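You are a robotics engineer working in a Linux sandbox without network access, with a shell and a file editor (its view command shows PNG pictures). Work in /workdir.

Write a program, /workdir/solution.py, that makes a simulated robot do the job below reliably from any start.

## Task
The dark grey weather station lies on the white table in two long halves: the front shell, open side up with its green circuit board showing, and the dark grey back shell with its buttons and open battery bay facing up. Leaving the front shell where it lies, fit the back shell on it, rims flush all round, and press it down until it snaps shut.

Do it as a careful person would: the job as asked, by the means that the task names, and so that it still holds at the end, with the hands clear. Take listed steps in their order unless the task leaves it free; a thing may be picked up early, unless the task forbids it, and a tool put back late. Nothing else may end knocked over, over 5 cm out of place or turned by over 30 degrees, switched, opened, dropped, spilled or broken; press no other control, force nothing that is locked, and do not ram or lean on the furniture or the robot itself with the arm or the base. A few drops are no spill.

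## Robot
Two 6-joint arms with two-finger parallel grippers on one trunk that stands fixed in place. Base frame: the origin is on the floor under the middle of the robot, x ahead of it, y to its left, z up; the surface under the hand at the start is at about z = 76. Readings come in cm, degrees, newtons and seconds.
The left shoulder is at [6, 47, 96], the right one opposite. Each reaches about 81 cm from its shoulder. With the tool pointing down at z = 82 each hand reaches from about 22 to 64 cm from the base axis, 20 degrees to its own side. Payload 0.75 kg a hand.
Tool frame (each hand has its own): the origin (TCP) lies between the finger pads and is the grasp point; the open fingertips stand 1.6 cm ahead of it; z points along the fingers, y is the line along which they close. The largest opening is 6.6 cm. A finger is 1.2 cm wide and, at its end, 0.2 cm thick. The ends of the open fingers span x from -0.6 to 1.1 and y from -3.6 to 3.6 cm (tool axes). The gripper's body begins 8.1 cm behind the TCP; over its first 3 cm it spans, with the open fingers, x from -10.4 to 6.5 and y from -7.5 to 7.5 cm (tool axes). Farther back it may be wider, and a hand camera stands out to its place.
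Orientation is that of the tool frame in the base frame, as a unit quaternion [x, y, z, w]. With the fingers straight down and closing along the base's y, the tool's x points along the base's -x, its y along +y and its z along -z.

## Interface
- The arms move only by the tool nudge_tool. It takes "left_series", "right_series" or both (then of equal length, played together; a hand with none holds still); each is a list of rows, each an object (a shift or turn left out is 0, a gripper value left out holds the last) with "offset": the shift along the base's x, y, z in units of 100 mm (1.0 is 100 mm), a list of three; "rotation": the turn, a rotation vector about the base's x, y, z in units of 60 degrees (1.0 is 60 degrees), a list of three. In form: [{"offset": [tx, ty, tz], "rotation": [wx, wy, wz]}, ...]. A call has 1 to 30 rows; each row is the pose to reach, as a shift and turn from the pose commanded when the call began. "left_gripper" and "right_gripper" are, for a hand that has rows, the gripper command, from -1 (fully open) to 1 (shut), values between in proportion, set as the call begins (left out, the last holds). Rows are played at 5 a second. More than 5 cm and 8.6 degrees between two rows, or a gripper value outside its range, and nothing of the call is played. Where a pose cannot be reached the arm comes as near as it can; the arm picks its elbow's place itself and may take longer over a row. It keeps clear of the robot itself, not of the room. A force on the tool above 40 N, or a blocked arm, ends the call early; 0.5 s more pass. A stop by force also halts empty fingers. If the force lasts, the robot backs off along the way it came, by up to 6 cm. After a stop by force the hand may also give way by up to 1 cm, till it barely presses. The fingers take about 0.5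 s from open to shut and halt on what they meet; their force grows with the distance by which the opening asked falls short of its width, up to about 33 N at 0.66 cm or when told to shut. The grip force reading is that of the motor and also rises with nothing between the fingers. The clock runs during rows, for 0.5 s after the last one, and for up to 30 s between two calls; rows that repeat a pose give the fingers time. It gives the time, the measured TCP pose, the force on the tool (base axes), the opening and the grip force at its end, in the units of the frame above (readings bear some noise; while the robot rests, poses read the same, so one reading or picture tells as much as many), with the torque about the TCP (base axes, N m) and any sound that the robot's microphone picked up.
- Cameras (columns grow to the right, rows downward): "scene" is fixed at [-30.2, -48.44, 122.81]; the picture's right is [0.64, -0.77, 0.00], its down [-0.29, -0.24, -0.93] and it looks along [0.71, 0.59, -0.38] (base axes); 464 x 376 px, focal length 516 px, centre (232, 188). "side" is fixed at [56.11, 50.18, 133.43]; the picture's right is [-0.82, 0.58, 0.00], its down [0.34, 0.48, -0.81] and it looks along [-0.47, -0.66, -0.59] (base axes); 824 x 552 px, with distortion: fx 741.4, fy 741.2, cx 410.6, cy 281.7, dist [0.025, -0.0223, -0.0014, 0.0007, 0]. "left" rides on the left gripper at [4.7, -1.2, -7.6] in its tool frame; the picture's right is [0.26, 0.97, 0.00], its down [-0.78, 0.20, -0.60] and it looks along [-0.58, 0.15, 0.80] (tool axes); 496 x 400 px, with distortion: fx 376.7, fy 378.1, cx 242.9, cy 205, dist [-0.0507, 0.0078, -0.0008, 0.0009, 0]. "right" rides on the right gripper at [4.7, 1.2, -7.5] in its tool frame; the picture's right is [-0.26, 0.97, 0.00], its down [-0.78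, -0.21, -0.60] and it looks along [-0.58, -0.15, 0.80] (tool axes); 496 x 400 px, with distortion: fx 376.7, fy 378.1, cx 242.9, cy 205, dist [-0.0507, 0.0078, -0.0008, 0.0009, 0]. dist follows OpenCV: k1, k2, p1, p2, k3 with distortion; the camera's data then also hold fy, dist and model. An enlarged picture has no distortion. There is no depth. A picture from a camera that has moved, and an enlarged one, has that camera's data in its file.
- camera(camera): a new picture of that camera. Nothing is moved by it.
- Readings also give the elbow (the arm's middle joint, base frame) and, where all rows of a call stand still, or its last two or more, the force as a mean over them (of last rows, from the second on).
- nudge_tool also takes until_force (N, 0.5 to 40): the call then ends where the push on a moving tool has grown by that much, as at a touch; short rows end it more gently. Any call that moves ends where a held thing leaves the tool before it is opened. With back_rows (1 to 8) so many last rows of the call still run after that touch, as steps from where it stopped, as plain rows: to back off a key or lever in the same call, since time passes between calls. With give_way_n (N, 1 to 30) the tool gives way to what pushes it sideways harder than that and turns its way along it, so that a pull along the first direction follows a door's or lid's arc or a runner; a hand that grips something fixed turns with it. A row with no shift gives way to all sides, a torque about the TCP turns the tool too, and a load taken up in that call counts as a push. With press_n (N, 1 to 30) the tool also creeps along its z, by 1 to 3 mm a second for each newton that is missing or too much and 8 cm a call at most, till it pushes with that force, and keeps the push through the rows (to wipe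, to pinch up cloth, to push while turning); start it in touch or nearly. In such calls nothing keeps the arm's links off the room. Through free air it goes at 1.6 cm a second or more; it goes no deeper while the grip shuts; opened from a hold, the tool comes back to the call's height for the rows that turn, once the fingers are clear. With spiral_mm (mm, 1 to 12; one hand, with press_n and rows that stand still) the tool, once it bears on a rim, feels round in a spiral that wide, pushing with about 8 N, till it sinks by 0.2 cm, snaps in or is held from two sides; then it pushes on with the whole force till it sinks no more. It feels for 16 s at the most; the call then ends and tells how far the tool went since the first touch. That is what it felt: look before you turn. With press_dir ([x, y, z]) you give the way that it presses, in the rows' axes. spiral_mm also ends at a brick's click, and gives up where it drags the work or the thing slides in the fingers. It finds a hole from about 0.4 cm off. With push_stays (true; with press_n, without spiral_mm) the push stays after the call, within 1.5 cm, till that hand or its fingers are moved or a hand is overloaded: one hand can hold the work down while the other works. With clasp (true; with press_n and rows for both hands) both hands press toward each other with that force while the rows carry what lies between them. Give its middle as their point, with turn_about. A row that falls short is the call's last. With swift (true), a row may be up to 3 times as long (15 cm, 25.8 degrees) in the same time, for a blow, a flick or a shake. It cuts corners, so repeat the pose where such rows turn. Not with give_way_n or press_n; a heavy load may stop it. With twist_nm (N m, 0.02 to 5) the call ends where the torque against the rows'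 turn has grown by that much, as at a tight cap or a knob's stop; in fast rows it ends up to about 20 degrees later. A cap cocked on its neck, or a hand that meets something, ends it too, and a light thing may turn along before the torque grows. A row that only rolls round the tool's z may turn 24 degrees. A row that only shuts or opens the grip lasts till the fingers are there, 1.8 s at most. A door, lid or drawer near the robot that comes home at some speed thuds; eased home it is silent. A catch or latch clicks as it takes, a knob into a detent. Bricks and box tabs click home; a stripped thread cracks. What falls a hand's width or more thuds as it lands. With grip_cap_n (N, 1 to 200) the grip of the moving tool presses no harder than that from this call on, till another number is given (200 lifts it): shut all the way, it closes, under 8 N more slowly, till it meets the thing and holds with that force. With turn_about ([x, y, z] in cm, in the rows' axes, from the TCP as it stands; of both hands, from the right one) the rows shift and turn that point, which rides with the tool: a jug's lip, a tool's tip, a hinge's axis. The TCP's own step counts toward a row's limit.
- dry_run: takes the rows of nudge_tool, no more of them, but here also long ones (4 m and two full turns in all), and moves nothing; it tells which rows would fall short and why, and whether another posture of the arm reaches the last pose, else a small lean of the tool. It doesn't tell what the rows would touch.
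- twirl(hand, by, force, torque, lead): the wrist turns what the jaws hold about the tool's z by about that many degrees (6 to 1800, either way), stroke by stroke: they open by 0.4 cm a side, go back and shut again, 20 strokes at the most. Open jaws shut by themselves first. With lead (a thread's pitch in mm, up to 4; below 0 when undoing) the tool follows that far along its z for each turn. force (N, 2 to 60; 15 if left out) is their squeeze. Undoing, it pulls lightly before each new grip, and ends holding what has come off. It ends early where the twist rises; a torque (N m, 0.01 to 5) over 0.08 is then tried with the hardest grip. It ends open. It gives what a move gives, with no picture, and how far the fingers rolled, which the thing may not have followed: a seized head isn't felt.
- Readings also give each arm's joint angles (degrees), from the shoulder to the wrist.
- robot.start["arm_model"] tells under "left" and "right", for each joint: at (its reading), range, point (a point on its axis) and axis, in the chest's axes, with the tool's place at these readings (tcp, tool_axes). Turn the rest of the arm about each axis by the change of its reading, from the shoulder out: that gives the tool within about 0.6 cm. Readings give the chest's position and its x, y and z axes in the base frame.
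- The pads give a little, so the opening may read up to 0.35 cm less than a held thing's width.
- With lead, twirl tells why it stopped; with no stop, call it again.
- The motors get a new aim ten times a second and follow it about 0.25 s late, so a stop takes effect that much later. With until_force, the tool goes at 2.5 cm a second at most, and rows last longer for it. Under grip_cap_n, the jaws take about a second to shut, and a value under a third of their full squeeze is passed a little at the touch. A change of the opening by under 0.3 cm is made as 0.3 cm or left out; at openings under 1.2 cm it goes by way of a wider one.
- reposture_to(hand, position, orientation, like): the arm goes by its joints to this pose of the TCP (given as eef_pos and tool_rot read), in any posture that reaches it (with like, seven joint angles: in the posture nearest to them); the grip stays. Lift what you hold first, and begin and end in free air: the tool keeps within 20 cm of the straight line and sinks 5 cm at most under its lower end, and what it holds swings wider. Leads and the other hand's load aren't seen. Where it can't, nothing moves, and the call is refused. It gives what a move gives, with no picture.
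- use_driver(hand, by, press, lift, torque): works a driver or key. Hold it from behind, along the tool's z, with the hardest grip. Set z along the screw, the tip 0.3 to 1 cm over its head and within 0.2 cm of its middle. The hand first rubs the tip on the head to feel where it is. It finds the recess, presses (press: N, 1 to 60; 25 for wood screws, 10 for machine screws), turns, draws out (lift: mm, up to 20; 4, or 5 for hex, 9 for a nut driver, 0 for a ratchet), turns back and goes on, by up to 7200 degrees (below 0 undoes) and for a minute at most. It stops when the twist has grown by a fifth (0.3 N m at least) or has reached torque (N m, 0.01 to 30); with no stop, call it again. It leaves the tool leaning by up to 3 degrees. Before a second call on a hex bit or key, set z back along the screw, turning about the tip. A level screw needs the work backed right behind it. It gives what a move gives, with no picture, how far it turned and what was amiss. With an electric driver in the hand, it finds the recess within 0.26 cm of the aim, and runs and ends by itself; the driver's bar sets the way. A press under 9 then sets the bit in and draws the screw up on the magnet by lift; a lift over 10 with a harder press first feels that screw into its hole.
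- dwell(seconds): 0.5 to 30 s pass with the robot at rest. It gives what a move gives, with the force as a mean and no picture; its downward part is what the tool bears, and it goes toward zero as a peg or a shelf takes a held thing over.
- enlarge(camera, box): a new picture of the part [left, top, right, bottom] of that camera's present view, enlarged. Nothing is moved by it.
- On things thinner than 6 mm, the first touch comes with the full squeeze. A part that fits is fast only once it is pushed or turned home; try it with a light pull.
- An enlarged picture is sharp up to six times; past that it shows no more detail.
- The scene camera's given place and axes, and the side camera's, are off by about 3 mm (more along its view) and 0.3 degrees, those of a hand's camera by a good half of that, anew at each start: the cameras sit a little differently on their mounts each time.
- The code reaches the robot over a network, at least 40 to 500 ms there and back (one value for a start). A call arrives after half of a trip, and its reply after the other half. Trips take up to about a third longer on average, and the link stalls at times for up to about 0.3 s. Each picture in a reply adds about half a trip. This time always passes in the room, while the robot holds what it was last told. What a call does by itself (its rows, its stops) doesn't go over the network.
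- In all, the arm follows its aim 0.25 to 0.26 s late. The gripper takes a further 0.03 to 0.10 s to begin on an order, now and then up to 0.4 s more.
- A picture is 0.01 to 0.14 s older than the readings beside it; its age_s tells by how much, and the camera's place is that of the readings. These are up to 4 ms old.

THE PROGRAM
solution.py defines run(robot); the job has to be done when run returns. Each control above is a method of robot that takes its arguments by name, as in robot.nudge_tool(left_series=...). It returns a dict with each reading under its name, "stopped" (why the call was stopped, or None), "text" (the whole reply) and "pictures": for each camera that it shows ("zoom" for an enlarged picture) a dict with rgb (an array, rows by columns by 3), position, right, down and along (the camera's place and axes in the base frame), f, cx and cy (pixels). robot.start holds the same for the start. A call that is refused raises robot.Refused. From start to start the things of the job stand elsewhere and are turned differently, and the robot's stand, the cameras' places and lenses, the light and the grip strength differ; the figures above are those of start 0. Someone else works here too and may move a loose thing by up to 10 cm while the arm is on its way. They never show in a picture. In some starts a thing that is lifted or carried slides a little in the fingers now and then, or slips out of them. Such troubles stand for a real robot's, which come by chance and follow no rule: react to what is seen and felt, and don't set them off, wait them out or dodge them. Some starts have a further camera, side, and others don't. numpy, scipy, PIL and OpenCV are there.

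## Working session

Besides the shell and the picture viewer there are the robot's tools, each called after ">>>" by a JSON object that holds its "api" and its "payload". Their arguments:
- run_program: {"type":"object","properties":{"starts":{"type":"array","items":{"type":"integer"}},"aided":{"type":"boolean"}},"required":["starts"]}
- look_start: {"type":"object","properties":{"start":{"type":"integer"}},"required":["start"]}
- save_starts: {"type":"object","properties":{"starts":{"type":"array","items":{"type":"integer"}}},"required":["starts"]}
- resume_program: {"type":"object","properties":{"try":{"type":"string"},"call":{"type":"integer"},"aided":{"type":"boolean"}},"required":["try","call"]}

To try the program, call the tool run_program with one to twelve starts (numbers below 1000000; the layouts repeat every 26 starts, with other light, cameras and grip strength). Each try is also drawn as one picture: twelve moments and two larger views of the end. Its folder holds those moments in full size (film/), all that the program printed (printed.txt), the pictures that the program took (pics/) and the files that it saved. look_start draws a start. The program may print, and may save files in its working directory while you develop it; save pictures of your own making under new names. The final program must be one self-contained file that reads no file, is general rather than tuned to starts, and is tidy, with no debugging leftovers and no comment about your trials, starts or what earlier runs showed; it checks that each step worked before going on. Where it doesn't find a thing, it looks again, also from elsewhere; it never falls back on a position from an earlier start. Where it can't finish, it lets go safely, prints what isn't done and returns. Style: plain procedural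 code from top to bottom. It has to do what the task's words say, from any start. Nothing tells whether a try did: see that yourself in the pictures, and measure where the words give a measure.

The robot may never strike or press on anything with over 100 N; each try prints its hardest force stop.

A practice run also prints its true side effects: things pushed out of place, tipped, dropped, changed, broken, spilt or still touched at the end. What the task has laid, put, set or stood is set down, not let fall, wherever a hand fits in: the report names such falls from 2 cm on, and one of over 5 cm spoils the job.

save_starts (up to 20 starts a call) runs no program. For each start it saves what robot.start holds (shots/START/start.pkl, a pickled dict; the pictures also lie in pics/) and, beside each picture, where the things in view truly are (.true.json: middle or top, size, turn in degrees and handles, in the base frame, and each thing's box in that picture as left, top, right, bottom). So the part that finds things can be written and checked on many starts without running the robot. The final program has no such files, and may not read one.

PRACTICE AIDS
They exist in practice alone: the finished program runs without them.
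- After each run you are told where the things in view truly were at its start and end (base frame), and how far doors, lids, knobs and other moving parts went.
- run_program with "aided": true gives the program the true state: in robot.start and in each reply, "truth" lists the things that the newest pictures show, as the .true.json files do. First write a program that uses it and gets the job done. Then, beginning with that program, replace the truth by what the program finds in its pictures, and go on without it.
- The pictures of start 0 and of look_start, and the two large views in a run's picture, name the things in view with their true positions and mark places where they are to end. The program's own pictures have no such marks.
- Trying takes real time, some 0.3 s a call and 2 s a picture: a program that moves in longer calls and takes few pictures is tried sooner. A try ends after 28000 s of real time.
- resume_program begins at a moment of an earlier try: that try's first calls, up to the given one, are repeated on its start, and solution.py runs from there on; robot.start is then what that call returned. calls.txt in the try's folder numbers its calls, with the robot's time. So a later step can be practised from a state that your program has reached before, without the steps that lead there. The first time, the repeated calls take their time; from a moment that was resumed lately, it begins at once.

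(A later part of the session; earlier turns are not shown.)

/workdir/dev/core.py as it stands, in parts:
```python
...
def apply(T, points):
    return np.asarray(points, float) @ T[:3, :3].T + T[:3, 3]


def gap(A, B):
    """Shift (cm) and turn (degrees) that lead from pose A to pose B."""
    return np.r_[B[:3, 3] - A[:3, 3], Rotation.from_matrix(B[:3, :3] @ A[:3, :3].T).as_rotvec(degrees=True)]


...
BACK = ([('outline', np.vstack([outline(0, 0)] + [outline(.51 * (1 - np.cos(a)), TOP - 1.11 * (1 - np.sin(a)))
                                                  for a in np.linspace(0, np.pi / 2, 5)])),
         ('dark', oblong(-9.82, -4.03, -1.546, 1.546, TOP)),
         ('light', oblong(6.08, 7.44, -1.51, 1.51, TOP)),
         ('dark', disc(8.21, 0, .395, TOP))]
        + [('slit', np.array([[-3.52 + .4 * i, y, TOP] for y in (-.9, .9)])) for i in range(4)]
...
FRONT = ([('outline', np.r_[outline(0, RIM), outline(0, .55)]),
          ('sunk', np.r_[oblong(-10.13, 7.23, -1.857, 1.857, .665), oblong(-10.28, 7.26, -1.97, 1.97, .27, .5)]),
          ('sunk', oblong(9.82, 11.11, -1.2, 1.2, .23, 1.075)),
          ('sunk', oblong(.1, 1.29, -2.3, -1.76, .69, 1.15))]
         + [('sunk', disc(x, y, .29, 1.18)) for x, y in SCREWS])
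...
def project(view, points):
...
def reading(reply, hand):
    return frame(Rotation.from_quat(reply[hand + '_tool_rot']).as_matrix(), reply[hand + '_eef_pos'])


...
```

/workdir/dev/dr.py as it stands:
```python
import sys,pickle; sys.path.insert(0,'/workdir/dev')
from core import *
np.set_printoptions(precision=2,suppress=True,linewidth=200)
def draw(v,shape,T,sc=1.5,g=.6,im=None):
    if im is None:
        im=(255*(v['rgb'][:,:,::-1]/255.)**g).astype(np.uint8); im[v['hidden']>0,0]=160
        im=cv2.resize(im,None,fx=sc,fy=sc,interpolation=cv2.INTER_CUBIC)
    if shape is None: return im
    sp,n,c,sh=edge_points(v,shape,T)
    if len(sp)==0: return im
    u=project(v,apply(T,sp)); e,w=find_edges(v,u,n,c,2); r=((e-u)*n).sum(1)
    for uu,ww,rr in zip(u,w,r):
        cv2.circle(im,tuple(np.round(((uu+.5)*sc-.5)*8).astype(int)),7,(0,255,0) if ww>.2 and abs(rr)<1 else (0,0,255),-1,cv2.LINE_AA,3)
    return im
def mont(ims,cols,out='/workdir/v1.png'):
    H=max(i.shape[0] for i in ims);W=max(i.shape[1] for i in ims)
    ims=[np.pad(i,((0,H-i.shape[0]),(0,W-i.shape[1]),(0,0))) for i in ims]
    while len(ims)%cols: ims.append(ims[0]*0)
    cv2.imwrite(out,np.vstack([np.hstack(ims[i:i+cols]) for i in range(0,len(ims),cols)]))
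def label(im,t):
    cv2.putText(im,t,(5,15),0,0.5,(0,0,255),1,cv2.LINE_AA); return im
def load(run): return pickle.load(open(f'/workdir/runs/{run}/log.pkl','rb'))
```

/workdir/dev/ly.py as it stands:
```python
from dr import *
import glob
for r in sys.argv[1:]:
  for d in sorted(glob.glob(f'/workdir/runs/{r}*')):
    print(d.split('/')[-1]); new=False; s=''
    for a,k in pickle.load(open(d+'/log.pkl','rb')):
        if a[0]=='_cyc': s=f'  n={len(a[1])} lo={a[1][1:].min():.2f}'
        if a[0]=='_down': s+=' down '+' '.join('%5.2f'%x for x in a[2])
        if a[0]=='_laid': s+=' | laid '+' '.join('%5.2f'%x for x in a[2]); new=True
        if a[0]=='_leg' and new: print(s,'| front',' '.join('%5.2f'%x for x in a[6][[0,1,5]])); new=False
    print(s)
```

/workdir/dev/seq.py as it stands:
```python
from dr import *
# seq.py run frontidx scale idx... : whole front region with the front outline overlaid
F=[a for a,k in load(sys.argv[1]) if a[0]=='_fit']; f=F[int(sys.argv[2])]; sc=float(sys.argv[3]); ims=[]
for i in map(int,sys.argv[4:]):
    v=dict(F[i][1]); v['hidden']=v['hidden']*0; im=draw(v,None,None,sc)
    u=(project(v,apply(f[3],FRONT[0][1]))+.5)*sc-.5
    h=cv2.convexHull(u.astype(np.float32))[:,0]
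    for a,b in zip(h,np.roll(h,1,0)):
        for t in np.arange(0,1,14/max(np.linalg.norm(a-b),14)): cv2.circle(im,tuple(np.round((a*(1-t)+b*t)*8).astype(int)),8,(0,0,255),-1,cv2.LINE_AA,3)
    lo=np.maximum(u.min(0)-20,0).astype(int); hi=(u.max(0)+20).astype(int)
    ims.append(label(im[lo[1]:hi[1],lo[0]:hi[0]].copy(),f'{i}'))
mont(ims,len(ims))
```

>>> {"api": "run_program", "payload": {"starts": [0,3,16,4,7,21]}}

```text
start 0: the program ran to its end; ended at 621 s after 280 calls; force stops 0; side effects: none; picture: runs/035_start0/film.png
truly, at the start (base frame, cm): grey station front shell middle [33.2, -14.9, 76.7], turned -92.0 degrees; grey station alarm button middle [33.2, 10.5, 77.8], slid to -0.0 (shut 0.0, open 0.1); grey station hour button middle [34.4, 10.5, 77.8], slid to -0.0 (shut 0.0, open 0.1); grey station unit button middle [35.6, 10.5, 77.8], slid to -0.0 (shut 0.0, open 0.1); grey station channel button middle [36.8, 10.5, 77.7], slid to -0.0 (shut 0.0, open 0.1); grey station talk button middle [32.8, -26.7, 76.8], slid to -0.0 (shut 0.0, open 0.1); grey station back shell middle [35.0, 15.0, 77.0], turned -90.0 degrees; grey station second battery slot spring middle [34.3, 19.4, 77.0], slid to -0.0 (shut 0.0, open 0.2); grey station first battery slot spring middle [35.8, 24.3, 77.0], slid to -0.0 (shut 0.0, open 0.2); circuit brush middle [48.8, -35.3, 76.9], turned 86.0 degrees; plastic pry tool middle [48.8, 0.9, 76.3], turned -94.0 degrees; cross-head screwdriver middle [53.0, 14.5, 76.9], turned -70.0 degrees; stand cord middle [56.6, -40.8, 76.5]; sensor channel switch middle [62.4, 27.4, 78.9], slid to 0.0 (shut 0.0, open 1.6); sensor send button middle [65.2, 24.1, 78.7], slid to -0.0 (shut 0.0, open 0.1);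 weather station stand middle [67.8, 7.4, 78.9], turned -134.0 degrees
truly, at the end (base frame, cm): grey station front shell middle [32.7, -12.5, 76.7], turned -91.0 degrees; grey station back shell middle [32.7, -12.5, 78.2], turned -91.0 degrees; grey station hour button middle [32.0, -16.9, 78.9], slid to -0.0 (shut 0.0, open 0.1); grey station alarm button middle [30.8, -16.9, 78.9], slid to -0.0 (shut 0.0, open 0.1); grey station unit button middle [33.2, -17.0, 78.9], slid to -0.0 (shut 0.0, open 0.1); grey station second battery slot spring middle [32.0, -8.0, 78.1], slid to -0.0 (shut 0.0, open 0.2); grey station channel button middle [34.4, -17.0, 78.9], slid to -0.0 (shut 0.0, open 0.1); grey station first battery slot spring middle [33.6, -3.1, 78.1], slid to -0.0 (shut 0.0, open 0.2); plastic pry tool middle [48.8, 0.9, 76.3], turned -94.0 degrees; cross-head screwdriver middle [53.0, 14.5, 76.9], turned -70.0 degrees; battery tester middle [52.0, 46.5, 77.1], turned -96.0 degrees; circuit brush middle [48.8, -35.3, 76.9], turned 86.0 degrees; sensor cover middle [63.0, 32.1, 78.6], turned -82.0 degrees; outdoor sensor middle [63.5, 28.5, 77.3], turned -82.0 degrees; alkaline battery middle [51.8, 58.5, 77.1], turned 5.0 degrees; stand cord middle [56.6, -40.8, 76.5]
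truly, parts that move: grey station alarm button slides from 0 (shut) to 1 (open) mm: -0 at the start, -0 to -0 on the way, -0 at the end; grey station hour button slides from 0 (shut) to 1 (open) mm: -0 at the start, -0 to -0 on the way, -0 at the end; grey station unit button slides from 0 (shut) to 1 (open) mm: -0 at the start, -0 to -0 on the way, -0 at the end; grey station channel button slides from 0 (shut) to 1 (open) mm: -0 at the start, -0 to -0 on the way, -0 at the end; grey station talk button slides from 0 (shut) to 1 (open) mm: -0 at the start, -0 to -0 on the way, -0 at the end; grey station second battery slot spring slides from 0 (shut) to 2 (open) mm: -0 at the start, -0 to -0 on the way, -0 at the end; grey station first battery slot spring slides from 0 (shut) to 2 (open) mm: -0 at the start, -0 to -0 on the way, -0 at the end; sensor channel switch slides from 0 (shut) to 16 (open) mm: 0 at the start, 0 to 0 on the way, 0 at the end
{'lays': 6, 'h': (0.85, 0.4, 0.05)}
face back 0.9 1.0 [0.41, -0.2, -0.15, 0.79, -0.59, -0.81]
face back 0.85 1.0 [0.33, -0.31, 0.01, -0.34, -0.23, -0.19]
face back 0.9 1.0 [0.54, -0.35, -0.21, -0.46, -1.24, -0.46]
face back 0.89 1.0 [0.75, -0.36, -0.39, -0.49, -1.38, -0.49]
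face back 0.9 1.0 [0.92, -0.49, -0.22, -0.36, -1.47, -0.48]
held 0.79 0.87 [0.63, -1.18, 0.59, 0.43, 0.73, 6.44]
face back 0.89 1.0 [0.68, -0.39, -0.29, -0.71, -1.21, -0.34]
held 0.8 0.91 [0.51, -1.12, 0.63, 0.76, 0.6, 6.35]
heard right snap
press 18 [0.31, 0.51, 0.29]
The back shell has snapped shut on the front shell.

start 3: the program ran to its end; ended at 561 s after 285 calls; force stops 0; side effects: none; picture: runs/035_start3/film.png
truly, at the start (base frame, cm): grey station front shell middle [36.7, -15.4, 76.7], turned -91.0 degrees; grey station alarm button middle [33.2, 10.5, 77.8], slid to -0.0 (shut 0.0, open 0.1); grey station hour button middle [34.4, 10.5, 77.8], slid to -0.0 (shut 0.0, open 0.1); grey station unit button middle [35.6, 10.5, 77.8], slid to -0.0 (shut 0.0, open 0.1); grey station channel button middle [36.8, 10.5, 77.7], slid to -0.0 (shut 0.0, open 0.1); grey station back shell middle [35.0, 15.0, 77.0], turned -90.0 degrees; grey station second battery slot spring middle [34.3, 19.4, 77.0], slid to -0.0 (shut 0.0, open 0.2); grey station first battery slot spring middle [35.8, 24.3, 77.0], slid to -0.0 (shut 0.0, open 0.2); grey station talk button middle [36.5, -27.3, 76.8], slid to -0.0 (shut 0.0, open 0.1); cross-head screwdriver middle [53.0, 14.5, 76.9], turned -70.0 degrees; plastic pry tool middle [48.8, 0.9, 76.3], turned -94.0 degrees; circuit brush middle [48.8, -35.3, 76.9], turned 86.0 degrees; sensor channel switch middle [62.4, 27.4, 78.9], slid to 0.0 (shut 0.0, open 1.6); sensor send button middle [65.2, 24.1, 78.7], slid to -0.0 (shut 0.0, open 0.1); outdoor sensor middle [63.5, 28.5, 77.3], turned -82.0 degrees; tester button middle [50.4, 43.4, 78.4], slid to -0.0 (shut 0.0, open 0.1)
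truly, at the end (base frame, cm): grey station front shell middle [36.4, -13.7, 76.7], turned -92.0 degrees; grey station back shell middle [36.4, -13.7, 78.2], turned -92.0 degrees; grey station unit button middle [36.8, -18.3, 78.9], slid to -0.0 (shut 0.0, open 0.1); grey station hour button middle [35.6, -18.2, 78.9], slid to -0.0 (shut 0.0, open 0.1); grey station channel button middle [38.0, -18.3, 78.9], slid to -0.0 (shut 0.0, open 0.1); grey station alarm button middle [34.4, -18.2, 78.9], slid to -0.0 (shut 0.0, open 0.1); grey station second battery slot spring middle [35.8, -9.3, 78.1], slid to -0.0 (shut 0.0, open 0.2); grey station first battery slot spring middle [37.5, -4.4, 78.1], slid to -0.0 (shut 0.0, open 0.2); grey station talk button middle [36.0, -25.6, 76.7], slid to -0.0 (shut 0.0, open 0.1); plastic pry tool middle [48.8, 0.9, 76.3], turned -94.0 degrees; tester button middle [50.4, 43.4, 78.4], slid to -0.0 (shut 0.0, open 0.1); cross-head screwdriver middle [53.0, 14.5, 76.9], turned -70.0 degrees; circuit brush middle [48.8, -35.3, 76.9], turned 86.0 degrees; battery tester middle [52.0, 46.5, 77.1], turned -96.0 degrees; sensor cover middle [63.0, 32.1, 78.6], turned -82.0 degrees; outdoor sensor middle [63.5, 28.5, 77.3], turned -82.0 degrees
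truly, parts that move: grey station alarm button slides from 0 (shut) to 1 (open) mm: -0 at the start, -0 to -0 on the way, -0 at the end; grey station hour button slides from 0 (shut) to 1 (open) mm: -0 at the start, -0 to -0 on the way, -0 at the end; grey station unit button slides from 0 (shut) to 1 (open) mm: -0 at the start, -0 to -0 on the way, -0 at the end; grey station channel button slides from 0 (shut) to 1 (open) mm: -0 at the start, -0 to -0 on the way, -0 at the end; grey station second battery slot spring slides from 0 (shut) to 2 (open) mm: -0 at the start, -0 to -0 on the way, -0 at the end; grey station first battery slot spring slides from 0 (shut) to 2 (open) mm: -0 at the start, -0 to -0 on the way, -0 at the end; grey station talk button slides from 0 (shut) to 1 (open) mm: -0 at the start, -0 to -0 on the way, -0 at the end; sensor channel switch slides from 0 (shut) to 16 (open) mm: 0 at the start, 0 to 0 on the way, 0 at the end
{'lays': 6, 'h': (0.85, 0.4, 0.05)}
 near 3 0.96 [0.07, 0.11, 0.19, -0.13, -0.07, 0.19]
 near 3 0.93 [0.04, -0.08, -0.01, -0.5, -0.21, 0.15]
Setback: the back shell does not lie flush on the front shell
heard right snap
press 23 [0.13, 0.22, 0.64]
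The back shell has snapped shut on the front shell.

start 16: the program ran to its end; ended at 509 s after 246 calls; force stops 0; side effects: none; picture: runs/035_start16/film.png
truly, at the start (base frame, cm): grey station front shell middle [39.6, -16.4, 76.7], turned -98.0 degrees; grey station talk button middle [38.0, -28.1, 76.8], slid to -0.0 (shut 0.0, open 0.1); grey station alarm button middle [38.2, 10.5, 77.8], slid to -0.0 (shut 0.0, open 0.1); grey station hour button middle [39.4, 10.5, 77.8], slid to -0.0 (shut 0.0, open 0.1); grey station back shell middle [40.0, 15.0, 77.0], turned -90.0 degrees; grey station second battery slot spring middle [39.3, 19.4, 77.0], slid to -0.0 (shut 0.0, open 0.2); grey station unit button middle [40.6, 10.5, 77.8], slid to -0.0 (shut 0.0, open 0.1); grey station channel button middle [41.8, 10.5, 77.7], slid to -0.0 (shut 0.0, open 0.1); grey station first battery slot spring middle [40.8, 24.3, 77.0], slid to -0.0 (shut 0.0, open 0.2); circuit brush middle [53.8, -35.3, 76.9], turned 86.0 degrees; plastic pry tool middle [53.8, 0.9, 76.3], turned -94.0 degrees; cross-head screwdriver middle [58.0, 14.5, 76.9], turned -70.0 degrees; stand cord middle [61.6, -40.8, 76.5]; sensor channel switch middle [67.4, 27.4, 78.9], slid to 0.0 (shut 0.0, open 1.6)
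truly, at the end (base frame, cm): grey station front shell middle [39.5, -15.1, 76.7], turned -94.0 degrees; grey station back shell middle [39.5, -15.1, 78.2], turned -94.0 degrees; grey station unit button middle [39.7, -19.6, 78.9], slid to -0.0 (shut 0.0, open 0.1); grey station channel button middle [40.9, -19.7, 78.9], slid to -0.0 (shut 0.0, open 0.1); grey station hour button middle [38.5, -19.5, 78.9], slid to -0.0 (shut 0.0, open 0.1); grey station second battery slot spring middle [39.0, -10.6, 78.1], slid to -0.0 (shut 0.0, open 0.2); grey station alarm button middle [37.3, -19.4, 78.9], slid to -0.0 (shut 0.0, open 0.1); grey station first battery slot spring middle [40.9, -5.8, 78.1], slid to -0.0 (shut 0.0, open 0.2); plastic pry tool middle [53.8, 0.9, 76.3], turned -94.0 degrees; circuit brush middle [53.8, -35.3, 76.9], turned 86.0 degrees; cross-head screwdriver middle [58.0, 14.5, 76.9], turned -70.0 degrees; stand cord middle [61.6, -40.8, 76.5]; outdoor sensor middle [68.5, 28.5, 77.3], turned -82.0 degrees; weather station stand middle [72.8, 7.4, 78.9], turned -134.0 degrees
truly, parts that move: grey station talk button slides from 0 (shut) to 1 (open) mm: -0 at the start, -0 to -0 on the way, -0 at the end; grey station alarm button slides from 0 (shut) to 1 (open) mm: -0 at the start, -0 to -0 on the way, -0 at the end; grey station hour button slides from 0 (shut) to 1 (open) mm: -0 at the start, -0 to -0 on the way, -0 at the end; grey station second battery slot spring slides from 0 (shut) to 2 (open) mm: -0 at the start, -0 to -0 on the way, -0 at the end; grey station unit button slides from 0 (shut) to 1 (open) mm: -0 at the start, -0 to -0 on the way, -0 at the end; grey station channel button slides from 0 (shut) to 1 (open) mm: -0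 at the start, -0 to -0 on the way, -0 at the end; grey station first battery slot spring slides from 0 (shut) to 2 (open) mm: -0 at the start, -0 to -0 on the way, -0 at the end; sensor channel switch slides from 0 (shut) to 16 (open) mm: 0 at the start, 0 to 0 on the way, 0 at the end
{'lays': 6, 'h': (0.85, 0.4, 0.05)}
heard right snap
press 18 [0.02, -0.03, 0.42]
The back shell has snapped shut on the front shell.

start 4: the program ran to its end; ended at 553 s after 281 calls; force stops 0; side effects: none; picture: runs/035_start4/film.png
truly, at the start (base frame, cm): grey station front shell middle [33.5, -14.3, 76.7], turned -89.0 degrees; grey station alarm button middle [33.2, 10.5, 77.8], slid to -0.0 (shut 0.0, open 0.1); grey station hour button middle [34.4, 10.5, 77.8], slid to -0.0 (shut 0.0, open 0.1); grey station unit button middle [35.6, 10.5, 77.8], slid to -0.0 (shut 0.0, open 0.1); grey station back shell middle [35.0, 15.0, 77.0], turned -90.0 degrees; grey station channel button middle [36.8, 10.5, 77.7], slid to -0.0 (shut 0.0, open 0.1); grey station second battery slot spring middle [34.3, 19.4, 77.0], slid to -0.0 (shut 0.0, open 0.2); grey station first battery slot spring middle [35.8, 24.3, 77.0], slid to -0.0 (shut 0.0, open 0.2); grey station talk button middle [33.6, -26.2, 76.8], slid to -0.0 (shut 0.0, open 0.1); cross-head screwdriver middle [53.0, 14.5, 76.9], turned -70.0 degrees; plastic pry tool middle [48.8, 0.9, 76.3], turned -94.0 degrees; circuit brush middle [48.8, -35.3, 76.9], turned 86.0 degrees; stand cord middle [56.6, -40.8, 76.5]; sensor channel switch middle [62.4, 27.4, 78.9], slid to 0.0 (shut 0.0, open 1.6); sensor send button middle [65.2, 24.1, 78.7], slid to -0.0 (shut 0.0, open 0.1); tester button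 middle [50.4, 43.4, 78.4], slid to -0.0 (shut 0.0, open 0.1)
truly, at the end (base frame, cm): grey station front shell middle [33.5, -12.4, 76.7], turned -92.0 degrees; grey station back shell middle [33.5, -12.4, 78.2], turned -92.0 degrees; grey station unit button middle [34.0, -16.9, 78.9], slid to -0.0 (shut 0.0, open 0.1); grey station channel button middle [35.2, -16.9, 78.9], slid to -0.0 (shut 0.0, open 0.1); grey station second battery slot spring middle [32.8, -7.9, 78.1], slid to -0.0 (shut 0.0, open 0.2); grey station hour button middle [32.8, -16.8, 78.9], slid to -0.0 (shut 0.0, open 0.1); grey station alarm button middle [31.6, -16.8, 78.9], slid to -0.0 (shut 0.0, open 0.1); grey station first battery slot spring middle [34.5, -3.0, 78.1], slid to -0.0 (shut 0.0, open 0.2); grey station talk button middle [33.1, -24.2, 76.7], slid to -0.0 (shut 0.0, open 0.1); plastic pry tool middle [48.8, 0.9, 76.3], turned -94.0 degrees; tester button middle [50.4, 43.4, 78.4], slid to -0.0 (shut 0.0, open 0.1); cross-head screwdriver middle [53.0, 14.5, 76.9], turned -70.0 degrees; battery tester middle [52.0, 46.5, 77.1], turned -96.0 degrees; circuit brush middle [48.8, -35.3, 76.9], turned 86.0 degrees; sensor cover middle [63.0, 32.1, 78.6], turned -82.0 degrees; battery tester slot spring middle [52.6, 52.0, 77.9], slid to -0.0 (shut 0.0, open 0.2)
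truly, parts that move: grey station alarm button slides from 0 (shut) to 1 (open) mm: -0 at the start, -0 to -0 on the way, -0 at the end; grey station hour button slides from 0 (shut) to 1 (open) mm: -0 at the start, -0 to -0 on the way, -0 at the end; grey station unit button slides from 0 (shut) to 1 (open) mm: -0 at the start, -0 to -0 on the way, -0 at the end; grey station channel button slides from 0 (shut) to 1 (open) mm: -0 at the start, -0 to -0 on the way, -0 at the end; grey station second battery slot spring slides from 0 (shut) to 2 (open) mm: -0 at the start, -0 to -0 on the way, -0 at the end; grey station first battery slot spring slides from 0 (shut) to 2 (open) mm: -0 at the start, -0 to -0 on the way, -0 at the end; grey station talk button slides from 0 (shut) to 1 (open) mm: -0 at the start, -0 to -0 on the way, -0 at the end; sensor channel switch slides from 0 (shut) to 16 (open) mm: 0 at the start, 0 to 0 on the way, 0 at the end
{'lays': 6, 'h': (0.75, 0, 0)}
 near 5 0.91 [0.01, 0.14, 0.06, 0.36, -0.06, -0.11]
 near 3 0.91 [-0.03, -0.02, -0.08, -0.03, -0.25, 0.27]
heard right snap
press 12 [-0.16, 0.02, 0.29]
The back shell has snapped shut on the front shell.

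start 7: the program ran to its end; ended at 577 s after 291 calls; force stops 0; side effects: none; picture: runs/035_start7/film.png
truly, at the start (base frame, cm): grey station front shell middle [36.7, -16.2, 76.7], turned -82.0 degrees; grey station alarm button middle [33.2, 10.5, 77.8], slid to -0.0 (shut 0.0, open 0.1); grey station hour button middle [34.4, 10.5, 77.8], slid to -0.0 (shut 0.0, open 0.1); grey station unit button middle [35.6, 10.5, 77.8], slid to -0.0 (shut 0.0, open 0.1); grey station channel button middle [36.8, 10.5, 77.7], slid to -0.0 (shut 0.0, open 0.1); grey station back shell middle [35.0, 15.0, 77.0], turned -90.0 degrees; grey station second battery slot spring middle [34.3, 19.4, 77.0], slid to -0.0 (shut 0.0, open 0.2); grey station talk button middle [38.4, -27.9, 76.8], slid to -0.0 (shut 0.0, open 0.1); grey station first battery slot spring middle [35.8, 24.3, 77.0], slid to -0.0 (shut 0.0, open 0.2); plastic pry tool middle [48.8, 0.9, 76.3], turned -94.0 degrees; cross-head screwdriver middle [53.0, 14.5, 76.9], turned -70.0 degrees; circuit brush middle [48.8, -35.3, 76.9], turned 86.0 degrees; stand cord middle [56.6, -40.8, 76.5]; sensor channel switch middle [62.4, 27.4, 78.9], slid to 0.0 (shut 0.0, open 1.6); sensor send button middle [65.2, 24.1, 78.7], slid to -0.0 (shut 0.0, open 0.1); outdoor sensor middle [63.5, 28.5, 77.3], turned -82.0 degrees
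truly, at the end (base frame, cm): grey station front shell middle [35.3, -14.5, 76.7], turned -83.0 degrees; grey station back shell middle [35.3, -14.5, 78.2], turned -83.0 degrees; grey station channel button middle [37.6, -18.8, 78.9], slid to -0.0 (shut 0.0, open 0.1); grey station unit button middle [36.4, -18.9, 78.9], slid to -0.0 (shut 0.0, open 0.1); grey station hour button middle [35.3, -19.1, 78.9], slid to -0.0 (shut 0.0, open 0.1); grey station second battery slot spring middle [34.0, -10.2, 78.1], slid to -0.0 (shut 0.0, open 0.2); grey station alarm button middle [34.1, -19.2, 78.9], slid to -0.0 (shut 0.0, open 0.1); grey station first battery slot spring middle [34.9, -5.2, 78.1], slid to -0.0 (shut 0.0, open 0.2); grey station talk button middle [36.8, -26.3, 76.7], slid to -0.0 (shut 0.0, open 0.1); plastic pry tool middle [48.8, 0.9, 76.3], turned -94.0 degrees; tester button middle [50.4, 43.4, 78.4], slid to -0.0 (shut 0.0, open 0.1); cross-head screwdriver middle [53.0, 14.5, 76.9], turned -70.0 degrees; circuit brush middle [48.8, -35.3, 76.9], turned 86.0 degrees; battery tester middle [52.0, 46.5, 77.1], turned -96.0 degrees; sensor cover middle [63.0, 32.1, 78.6], turned -82.0 degrees; battery tester slot spring middle [52.6, 52.0, 77.9], slid to -0.0 (shut 0.0, open 0.2)
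truly, parts that move: grey station alarm button slides from 0 (shut) to 1 (open) mm: -0 at the start, -0 to -0 on the way, -0 at the end; grey station hour button slides from 0 (shut) to 1 (open) mm: -0 at the start, -0 to -0 on the way, -0 at the end; grey station unit button slides from 0 (shut) to 1 (open) mm: -0 at the start, -0 to -0 on the way, -0 at the end; grey station channel button slides from 0 (shut) to 1 (open) mm: -0 at the start, -0 to -0 on the way, -0 at the end; grey station second battery slot spring slides from 0 (shut) to 2 (open) mm: -0 at the start, -0 to -0 on the way, -0 at the end; grey station talk button slides from 0 (shut) to 1 (open) mm: -0 at the start, -0 to -0 on the way, -0 at the end; grey station first battery slot spring slides from 0 (shut) to 2 (open) mm: -0 at the start, -0 to -0 on the way, -0 at the end; sensor channel switch slides from 0 (shut) to 16 (open) mm: 0 at the start, 0 to 0 on the way, 0 at the end
{'lays': 6, 'h': (0.75, 0, 0)}
 near 3 0.97 [0.01, -0.21, -0.06, -0.43, -0.03, 0.02]
press 27 [0.11, 0.08, 0.31]
Setback: the shells have not snapped under the press
heard right snap
press 12 [-0.22, -0.15, 0.04]
The back shell has snapped shut on the front shell.

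start 21: the program ran to its end; ended at 567 s after 244 calls; force stops 0; side effects: none; picture: runs/035_start21/film.png
truly, at the start (base frame, cm): grey station front shell middle [37.0, -18.3, 76.7], turned -99.0 degrees; grey station talk button middle [35.2, -30.0, 76.8], slid to -0.0 (shut 0.0, open 0.1); grey station back shell middle [35.0, 10.0, 77.0], turned -90.0 degrees; grey station second battery slot spring middle [34.3, 14.4, 77.0], slid to -0.0 (shut 0.0, open 0.2); grey station alarm button middle [33.2, 5.5, 77.8], slid to -0.0 (shut 0.0, open 0.1); grey station hour button middle [34.4, 5.5, 77.8], slid to -0.0 (shut 0.0, open 0.1); grey station unit button middle [35.6, 5.5, 77.8], slid to -0.0 (shut 0.0, open 0.1); grey station channel button middle [36.8, 5.5, 77.7], slid to -0.0 (shut 0.0, open 0.1); grey station first battery slot spring middle [35.8, 19.3, 77.0], slid to -0.0 (shut 0.0, open 0.2); circuit brush middle [48.8, -40.3, 76.9], turned 86.0 degrees; cross-head screwdriver middle [53.0, 9.5, 76.9], turned -70.0 degrees; plastic pry tool middle [48.8, -4.1, 76.3], turned -94.0 degrees; sensor channel switch middle [62.4, 22.4, 78.9], slid to 0.0 (shut 0.0, open 1.6); stand cord middle [56.5, -45.8, 76.5]; tester button middle [50.4, 38.4, 78.4], slid to -0.0 (shut 0.0, open 0.1); sensor send button middle [65.2, 19.1, 78.7], slid to -0.0 (shut 0.0, open 0.1)
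truly, at the end (base frame, cm): grey station front shell middle [41.2, -16.8, 76.7], turned -102.0 degrees; grey station channel button middle [35.8, -23.9, 79.0], slid to -0.0 (shut 0.0, open 0.1); grey station unit button middle [34.6, -23.7, 78.7], slid to -0.0 (shut 0.0, open 0.1); grey station hour button middle [33.5, -23.5, 78.4], slid to -0.0 (shut 0.0, open 0.1); grey station talk button middle [38.8, -28.4, 76.8], slid to -0.0 (shut 0.0, open 0.1); grey station alarm button middle [32.3, -23.3, 78.1], slid to -0.0 (shut 0.0, open 0.1); grey station back shell middle [35.0, -19.2, 77.8], turned -100.0 degrees; tester button middle [50.4, 38.4, 78.4], slid to -0.0 (shut 0.0, open 0.1); circuit brush middle [48.8, -40.3, 76.9], turned 86.0 degrees; grey station second battery slot spring middle [35.0, -14.7, 77.5], slid to -0.0 (shut 0.0, open 0.2); battery tester middle [52.0, 41.5, 77.1], turned -96.0 degrees; grey station first battery slot spring middle [37.3, -10.1, 77.8], slid to -0.0 (shut 0.0, open 0.2); battery tester slot spring middle [52.6, 47.0, 77.9], slid to -0.0 (shut 0.0, open 0.2); cross-head screwdriver middle [53.0, 9.5, 76.9], turned -70.0 degrees; stand cord middle [56.5, -45.8, 76.5]; sensor cover middle [63.0, 27.1, 78.6], turned -82.0 degrees
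truly, parts that move: grey station talk button slides from 0 (shut) to 1 (open) mm: -0 at the start, -0 to -0 on the way, -0 at the end; grey station second battery slot spring slides from 0 (shut) to 2 (open) mm: -0 at the start, -0 to -0 on the way, -0 at the end; grey station alarm button slides from 0 (shut) to 1 (open) mm: -0 at the start, -0 to -0 on the way, -0 at the end; grey station hour button slides from 0 (shut) to 1 (open) mm: -0 at the start, -0 to -0 on the way, -0 at the end; grey station unit button slides from 0 (shut) to 1 (open) mm: -0 at the start, -0 to -0 on the way, -0 at the end; grey station channel button slides from 0 (shut) to 1 (open) mm: -0 at the start, -0 to -0 on the way, -0 at the end; grey station first battery slot spring slides from 0 (shut) to 2 (open) mm: -0 at the start, -0 to -0 on the way, -0 at the end; sensor channel switch slides from 0 (shut) to 16 (open) mm: 0 at the start, 0 to 0 on the way, 0 at the end
{'lays': 6, 'h': (0.75, 0, 0)}
 near 1 0.31 [0.01, 0.17, 0.07, 0.53, 0.24, 0.36]
Setback: the front shell is no longer where it was
Setback: stopped in row 6 (left hand): the held thing left the tool; the commanded pose is now the measured one
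face back 0.96 1.0 [0.02, -0.21, -0.54, -0.38, -0.04, -1.62]
 near 3 0.91 [-0.19, -0.11, -0.03, -0.37, 0.53, -0.01]
Setback: the front shell is no longer where it was
face back 0.94 1.0 [-0.08, -0.12, 0.03, -0.76, 0.07, -0.04]
 near 5 0.86 [-0.11, 0.38, 0.2, 0.01, 0.48, -0.35]
Setback: the front shell is no longer where it was
 near 5 0.9 [-0.04, 0.39, 0.22, -0.02, 0.33, -0.62]
Setback: the front shell is no longer where it was
 near 3 0.91 [0.09, 0.07, 0.08, 0.2, -0.03, -0.11]
Setback: the front shell is no longer where it was
Setback: the front shell is no longer where it was
Not done: the back shell has not snapped shut on the front shell.
```

```bash
cd /workdir/dev; python ly.py 035
```

```text
035_start0
  n=4 lo=-0.08 down  0.08  0.04  0.40 -0.41  0.09  0.21 | laid  0.04  0.01  0.06 -0.20  0.09  0.21 | front -0.10  0.06  0.09
  n=9 lo=-0.13 down -0.05 -0.03  0.25 -0.39  0.52 -0.18 | laid -0.06 -0.04  0.13  0.22  0.11 -0.23 | front -0.43  1.33  0.35
  n=14 lo=-0.29 down -0.04  0.11  0.35 -0.28  0.03  0.34 | laid -0.09  0.11  0.05  0.12  0.14  0.35 | front -0.32  0.19  0.74
  n=5 lo=-0.23 down -0.05 -0.05  0.44  0.03  0.34 -0.24 | laid  0.03 -0.02  0.10  0.30  0.02 -0.15 | front  0.06 -0.05 -0.42
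  n=4 lo=0.09 down  0.01 -0.04  0.21 -0.26  0.21  0.03 | laid -0.05 -0.03  0.07  0.03 -0.04  0.08 | front -0.23  0.23  0.18
  n=2 lo=0.06 down -0.03  0.05  0.32 -0.02  0.39  0.18 | laid  0.05  0.03  0.05  0.18  0.07  0.04 | front -0.06  0.06 -0.06
  n=3 lo=0.00 down  0.02  0.07  0.42 -0.17  0.03  0.10 | laid  0.07  0.01  0.08  0.12  0.05  0.13
035_start16
  n=9 lo=-0.15 down -0.10  0.01  0.37 -0.62  0.32  0.08 | laid  0.02 -0.02  0.05  0.00  0.08 -0.16 | front -0.30  0.31  1.10
  n=4 lo=-0.24 down -0.08 -0.01  0.20 -0.39  0.09  0.09 | laid -0.08  0.01  0.08 -0.06  0.09  0.06 | front -0.23  0.31  1.12
  n=6 lo=-0.40 down  0.05  0.02  0.54 -0.37  0.16  0.09 | laid  0.07  0.03  0.06 -0.15  0.06  0.07 | front -0.05  0.12  0.17
  n=6 lo=-0.06 down -0.01  0.06  0.41 -0.14  0.08  0.34 | laid  0.07  0.02  0.08  0.22  0.12  0.06 | front -0.10  0.09  0.74
  n=4 lo=-0.09 down -0.06 -0.03  0.35 -0.11  0.36  0.14 | laid  0.04 -0.02  0.09 -0.02  0.08  0.06 | front  0.02  0.20 -0.14
  n=2 lo=0.01 down -0.00 -0.09  0.30  0.13  0.22 -0.11 | laid  0.06 -0.07  0.08 -0.22  0.03 -0.03 | front  0.30  0.07  0.39
  n=4 lo=-0.04 down -0.10  0.06  0.36 -0.01  0.29  0.17 | laid  0.00  0.02  0.05 -0.33  0.15  0.07
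035_start21
  n=3 lo=0.05 down -0.08 -0.00  0.70 -0.02  0.02 -0.07 | laid  0.00 -0.01  0.09 -0.27  0.00 -0.15 | front  0.15  0.20  0.32
  n=6 lo=-0.39 down -0.03 -0.01  0.68 -0.28  0.08 -0.05 | laid -0.03 -0.00  0.07 -0.14 -0.01 -0.09 | front  0.78  3.32 -4.27
  n=6 lo=-0.39 down -0.03 -0.01  0.68 -0.28  0.08 -0.05 | laid -0.03 -0.00  0.07 -0.14 -0.01 -0.09
035_start3
  n=3 lo=0.08 down  0.01 -0.04  0.27 -0.34  0.08 -0.07 | laid -0.01 -0.04  0.13  0.24  0.11 -0.16 | front -0.18  0.30  0.28
  n=4 lo=-0.14 down  0.03  0.05  0.38  0.04  0.28  0.23 | laid  0.07  0.00  0.07 -0.08 -0.08  0.03 | front -0.08  0.24 -0.15
  n=3 lo=0.00 down -0.01 -0.01  0.32 -0.13 -0.05 -0.00 | laid -0.03 -0.05  0.06  0.27  0.07  0.46 | front  0.06  0.32 -0.52
  n=10 lo=-0.26 down -0.10 -0.08  0.31  0.03  0.18 -0.13 | laid -0.17 -0.17  0.06  0.27  0.11 -0.25 | front -0.01  0.02  0.04
  n=8 lo=-0.40 down  0.01 -0.04  0.35 -0.11  0.17  0.06 | laid -0.07 -0.16  0.10 -0.02  0.11  3.20 | front -0.29  0.36  0.43
  n=3 lo=-0.06 down  0.02  0.03  0.46 -0.38  0.07 -0.12 | laid  0.10 -0.00  0.08 -0.22 -0.15 -0.25 | front  0.08  0.11 -1.14
  n=8 lo=-0.21 down  0.04  0.02  0.25  0.45  0.23  0.13 | laid -0.02 -0.07  0.09 -0.29 -0.05  0.06
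035_start4
  n=5 lo=-0.27 down -0.08 -0.00  0.54 -0.11  0.12 -0.17 | laid  0.01  0.02  0.03 -0.05  0.28 -0.19 | front -0.22  0.24  0.28
  n=8 lo=-0.17 down -0.08 -0.02  0.59  0.05  0.02 -0.16 | laid -0.08  0.02  0.01  0.34  0.29 -0.17 | front  0.13  0.48 -0.90
  n=5 lo=-0.19 down -0.10  0.03  0.59 -0.09  0.26  0.00 | laid -0.19  0.03  0.04  0.42  0.19  0.26 | front  0.02  0.23 -1.21
  n=8 lo=-0.22 down -0.08 -0.02  0.71 -0.06  0.27  0.01 | laid -0.10  0.02  0.01  0.53  0.36  0.02 | front -0.06  0.33  0.07
  n=4 lo=-0.12 down -0.06  0.03  0.68 -0.01  0.19 -0.02 | laid -0.11  0.05  0.00  0.25  0.40  0.08 | front -0.01  0.09  0.04
  n=6 lo=-0.23 down -0.09  0.01  0.60 -0.22  0.12 -0.05 | laid -0.11  0.01 -0.01  0.28  0.44 -0.16 | front -0.04  0.33 -0.44
  n=9 lo=-0.47 down -0.06  0.01  0.62 -0.04  0.25 -0.23 | laid -0.10  0.04  0.02  0.21  0.24  0.04
035_start7
  n=5 lo=-0.24 down -0.12 -0.02  0.78 -0.09  0.07 -0.14 | laid -0.23 -0.09  0.07 -0.04 -0.09 -0.31 | front -0.10 -0.04  0.10
  n=2 lo=-0.10 down -0.07 -0.02  0.54 -0.06  0.24 -0.05 | laid  0.01 -0.00  0.07 -0.17  0.00 -0.04 | front -0.31  0.01  0.76
  n=4 lo=-0.08 down -0.08 -0.03  0.73  0.06  0.23  0.00 | laid -0.22 -0.05  0.08 -0.18 -0.06 -0.22 | front -0.13  0.01  0.36
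  n=2 lo=-0.07 down -0.09  0.04  0.53  0.05  0.01 -0.06 | laid -0.01  0.01  0.08 -0.07  0.03 -0.08 | front -0.41  0.24 -0.73
  n=9 lo=-0.19 down -0.05 -0.03  0.69  0.16  0.23 -0.13 | laid -0.15 -0.07  0.07 -0.04  0.02 -0.27 | front -0.43  0.27 -0.43
  n=9 lo=-0.21 down -0.01  0.06  0.45 -0.02  0.02  0.07 | laid -0.00  0.02  0.06  0.26  0.15 -0.04 | front -0.29  0.40 -1.04
  n=3 lo=0.06 down -0.03 -0.01  0.76  0.23 -0.02 -0.05 | laid -0.16 -0.05  0.06  0.17 -0.04 -0.27 | front  0.33  0.54  0.40
  n=3 lo=-0.12 down -0.03  0.02  0.53 -0.10  0.15 -0.07 | laid -0.03 -0.05  0.04 -0.38  0.02  0.03
```

```bash
cd /workdir/dev; cat > lv.py <<'E'
from dr import *
# lv.py run:lay ... : down and laid pictures with the front's outline (red) and fitted back (green)
ims=[]
for arg in sys.argv[1:]:
    run,n=arg.split(':'); n=int(n); c=0; last=None; picks=[]
    for a,k in load(run):
        if a[0]=='_fit':
            last=a
            if len(a[2])==10 and c<n: f=a
        if a[0] in('down','_down'):
            c+=1
            if c==n: picks.append(last)
        if a[0] in('laid','_laid') and c==n: picks.append(last)
    for p in picks:
        sc=2; v=dict(p[1]); v['hidden']=v['hidden']*0; im=draw(v,None,None,sc)
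        for T,sh,col in((f[3],FRONT[0][1],(0,0,255)),(p[3],BACK[0][1],(0,255,0))):
            u=(project(v,apply(T,sh))+.5)*sc-.5
            h=cv2.convexHull(u.astype(np.float32))[:,0]
            for a,b in zip(h,np.roll(h,1,0)):
                for t in np.arange(0,1,20/max(np.linalg.norm(a-b),20)): cv2.circle(im,tuple(np.round((a*(1-t)+b*t)*8).astype(int)),8,col,-1,cv2.LINE_AA,3)
        lo=np.maximum(u.min(0)-30,0).astype(int); hi=(u.max(0)+20).astype(int)
        ims.append(label(im[lo[1]:hi[1],lo[0]:hi[0]].copy(),f'{arg} {p[4]:.2f}'))
mont(ims,len(ims))
E
python lv.py 035_start3:4 035_start3:5 035_start0:2
```

```text
(no output)
```

View /workdir/v1.png

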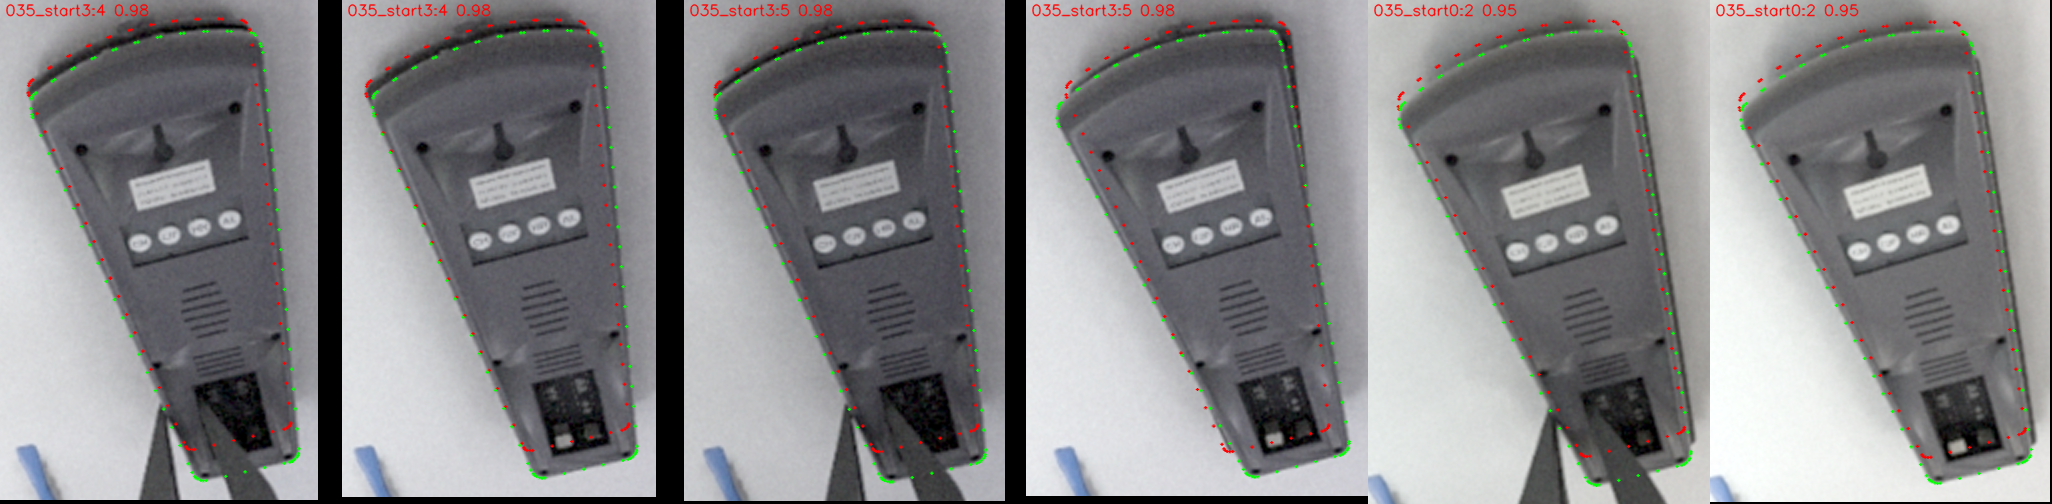

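```bash
cd /workdir/dev; python - <<'E'
from dr import *
for run in ('035_start3',):
    L=load(run); c=0; k0=99
    for a,k in L:
        if a[0]=='_grip': print('grip',a[1:],end=' ')
        if a[0]=='_sunk' and abs(a[1])>3: print('sunk',round(a[1],1),end=' ')
        if a[0]=='_play' and a[1]=='left':
            r=a[4]; T=reading(r,'left')
            if k0<2: print('\n   ',a[3],gap(T0,T),r['left_force'],r['left_grip_width'],end=''); k0+=1
            last=T
        if a[0]=='_down': c+=1; k0=0; T0=last; print('\nlay',c,end='')
        if a[0]=='_laid': print('\n   laid',a[2])
print()
L=load('035_start21'); c=0; i=0
for a,k in L:
    if a[0]=='_fit': i+=1
    if a[0]=='_laid': c+=1
    if c==2:
        if a[0]=='_play': r=a[4]; h=a[1]; print(h,len(a[2]),a[3],a[2][-1][:3,3],r[h+'_eef_pos'],r[h+'_force'],r[h+'_grip_width'])
        if a[0] in('_near','_face','face','_grip',' near','_near2'): print('    ',i-1,a)
        if a[0]=='_leg': print(a); break
E
```

```text
grip (1, 32) 
lay 1
    3.4 [-0.04 -0.01  0.04  0.08  0.04 -0.18] [-9.4, 12.2, 0.3] 3.43
    None [-0.02 -0.02  3.66  0.56  0.62  0.07] [-0.2, -0.7, -9.0] 3.43
   laid [-0.01 -0.04  0.13  0.24  0.11 -0.16]
grip (-1, 25) sunk 4.4 
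lay 2
    3.4 [-0.03  0.05 -0.02  0.25  0.02 -0.26] [-1.0, 0.9, 1.2] 3.43
    None [ 0.06 -0.12  4.54  0.23 -0.04 -0.49] [2.7, -6.4, -9.2] 3.43
   laid [ 0.07  0.    0.07 -0.08 -0.08  0.03]
grip (1, 32) sunk 11.2 
lay 3
    3.4 [-0.04 -0.02  0.02 -0.    0.15 -0.06] [0.2, 0.5, 1.4] 3.41
    None [-0.06 -0.18  4.55 -0.45  0.58 -0.06] [0.1, -1.1, -9.8] 3.41
   laid [-0.03 -0.05  0.06  0.27  0.07  0.46]
grip (1, 32) sunk 4.8 
lay 4
    3.4 [-0.08  0.   -0.01 -0.11  0.1  -0.46] [3.7, -4.1, 0.7] 3.41
    None [-0.02 -0.22  4.38 -0.16  0.51 -0.51] [0.5, -1.0, -8.4] 3.41
   laid [-0.17 -0.17  0.06  0.27  0.11 -0.25]
grip (1, 32) sunk 4.4 
lay 5
    3.4 [-0.1  -0.04  0.   -0.08  0.12 -0.39] [3.6, -4.8, 0.6] 3.43
    None [-0.11 -0.21  4.49 -0.44  0.48 -0.34] [-0.5, -1.1, -9.7] 3.43
   laid [-0.07 -0.16  0.1  -0.02  0.11  3.2 ]
grip (1, 32) sunk 3.7 
lay 6
    3.4 [-0.09  0.   -0.03 -0.    0.05 -0.36] [2.4, -4.4, 0.6] 3.43
    None [-0.13 -0.12  4.02 -0.08  0.44 -0.48] [0.3, -1.1, -9.4] 3.43
   laid [ 0.1  -0.    0.08 -0.22 -0.15 -0.25]
grip (1, 32) sunk 4.8 
lay 7
    3.4 [-0.08 -0.03 -0.03 -0.18  0.08 -0.28] [3.3, -4.5, 0.6] 3.38
    None [-0.05 -0.09  4.1  -0.26  0.41 -0.05] [-0.2, -1.2, -9.5] 3.38
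   laid [-0.02 -0.07  0.09 -0.29 -0.05  0.06]

left 15 6.6 [37.81 -2.53 89.62] [37.69, -2.09, 89.61] [-13.7, 19.0, -1.6] 6.61
     68 ('_face', 'back', np.float64(0.9555555555555556), np.float64(1.0), array([ 0.59, -1.91, -0.19,  0.58, -0.78,  4.22]))
     68 ('_grip', -1, 38)
left 13 None [ 35.63 -11.93  84.49] [35.56, -11.32, 84.16] [-12.8, 19.1, 4.3] 6.61
     70 ('_near', np.float64(0.8561946902654868), array([ 0.71,  0.1 ,  0.35,  0.34, -0.72,  0.79]))
     70 ('_near2', 0, np.float64(0.8561946902654868), array([ 0.39, -0.68, -0.49, -0.98, -1.35, -0.8 ]))
left 5 3.4 [ 36.8  -11.34  82.48] [36.31, -10.94, 82.23] [-13.5, 19.2, 5.0] 3.38
     73 ('_near', np.float64(0.86328125), array([ 0.  ,  0.  , -0.01, -0.08, -0.13,  0.07]))
     73 ('_near2', 0, np.float64(0.86328125), array([-0.09,  0.03, -0.08, -0.39,  0.28,  0.23]))
left 5 None [ 35.94 -11.2   79.6 ] [35.95, -10.86, 79.93] [3.4, -4.5, 4.4] 3.38
     74 ('_near', np.float64(0.8543046357615894), array([-0.13,  0.03,  0.18,  5.19, -1.33,  1.22]))
left 5 None [ 36.18 -11.7   81.09] [36.14, -11.23, 80.95] [-14.5, 22.6, 3.4] 3.38
     77 ('_near', np.float64(0.3119533527696793), array([-0.2 ,  0.36,  0.32, -0.99,  3.58, -0.7 ]))
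     77 (' near', 1, np.float64(0.3119533527696793), array([0.01, 0.17, 0.07, 0.53, 0.24, 0.36]))
left 5 0 [ 36.18 -11.7   81.09] [36.08, -11.31, 81.03] [-13.8, 20.3, 3.4] 1.41
left 7 None [ 36.46 -12.1   86.41] [35.99, -11.31, 83.02] [1.0, -2.2, -8.6] 1.33
left 8 None [ 36.43 -11.54  85.67] [35.91, -11.0, 82.83] [16.4, -22.6, -7.3] 1.29
left 15 None [36.97  7.65 83.05] [36.54, 7.94, 81.75] [10.8, -10.8, -9.0] 1.25
('_leg', -19, array([ 0.1 , -2.49, -1.76,  8.73, 11.93,  1.28]), 'front', np.float64(0.07547169811320754), np.float64(0.8091603053435115), array([ 0.78,  3.32, -0.35, -1.47,  1.77, -4.27]))
```

```bash
cd /workdir/dev; python - <<'E'
from dr import *
import glob
W=[];G=[]
for d in sorted(glob.glob('/workdir/runs/03[0-5]_start*')):
    L=pickle.load(open(d+'/log.pkl','rb')); near=[]
    for a,k in L:
        if a[0]=='_near': near.append(a)
        if a[0]=='_play' and a[1]=='left' and a[3]==0: W.append(a[4]['left_grip_width']); G.append((near[-1][1],np.linalg.norm(near[-1][2][:3]),np.linalg.norm(near[-1][2][3:])))
print(np.sort(W)); G=np.array(G); print(np.sort(G[:,0])[:12],np.sort(G[:,1])[-12:],np.sort(G[:,2])[-12:])
L=load('035_start21'); i=0;c=0
for a,k in L:
    if a[0]=='_fit':
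        if c==1: print(i,len(a[2]),end='|')
        i+=1
    if a[0]=='_laid': c+=1
    if c==1 and a[0]=='_cycle': print(a[2])
E
```

```text
[1.41 1.61 1.62 1.62 1.62 1.63 1.63 1.63 1.63 1.63 1.63 1.63 1.63 1.63 1.63 1.63 1.63 1.63 1.63 1.63 1.63 1.63 1.63 1.63 1.63 1.63 1.63 1.63 1.63 1.63 1.63 1.63 1.63 1.64 1.64 1.64 1.64 1.64 1.64
 1.64 1.64 1.64 1.64 1.64 1.65 1.65 1.65 1.65 1.65 1.65 1.65 1.65 1.65 1.65 1.65 1.65 1.65 1.65 1.65 1.65 1.65 1.65 1.65 1.65 1.65 1.65 1.65 1.66 1.66 1.66 1.66 1.66 1.66 1.66 1.66 1.66 1.67 1.67
 1.67 1.67]
[0.31 0.84 0.85 0.86 0.87 0.87 0.87 0.88 0.88 0.88 0.88 0.88] [0.12 0.13 0.14 0.15 0.18 0.18 0.2  0.21 0.22 0.3  0.52 1.74] [0.36 0.37 0.38 0.39 0.4  0.43 0.47 0.47 0.85 0.86 3.78 8.88]
40 24|41 24|42 24|43 23|44 24|45 24|46 23|47 24|48 24|49 23|50 24|51 24|52 23|53 24|54 10|55 24|56 10|57 24|58 24|[ 0.02  0.09 -0.16  0.69 -0.01 -0.4 ]
59 24|[-0.06  0.02  0.01  0.06  0.2   0.09]
60 24|[ 0.08 -0.07  0.1   0.24  0.06  0.04]
61 24|[-0.16 -0.08 -0.39 -0.12  0.21  0.03]
62 24|[ 0.    0.07  0.11  0.04 -0.06  0.14]
63 24|[ 0.02 -0.    0.06 -0.1  -0.04 -0.1 ]
64 24|65 24|
```

```bash
cd /workdir/dev; python seq.py 035_start21 56 1.3 59 60 61 62 63 64 65; cp ../v1.png ../v2.png; python - <<'E'
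from dr import *
F=[a for a,k in load('035_start21') if a[0]=='_fit']
mont([label(draw(F[i][1],F[i][2],F[i][3],0.9),str(i)) for i in (68,70,73,74,77)],5)
a=cv2.imread('/workdir/v2.png');b=cv2.imread('/workdir/v1.png'); mont([a,b],1)
E
```

```text
(no output)
```

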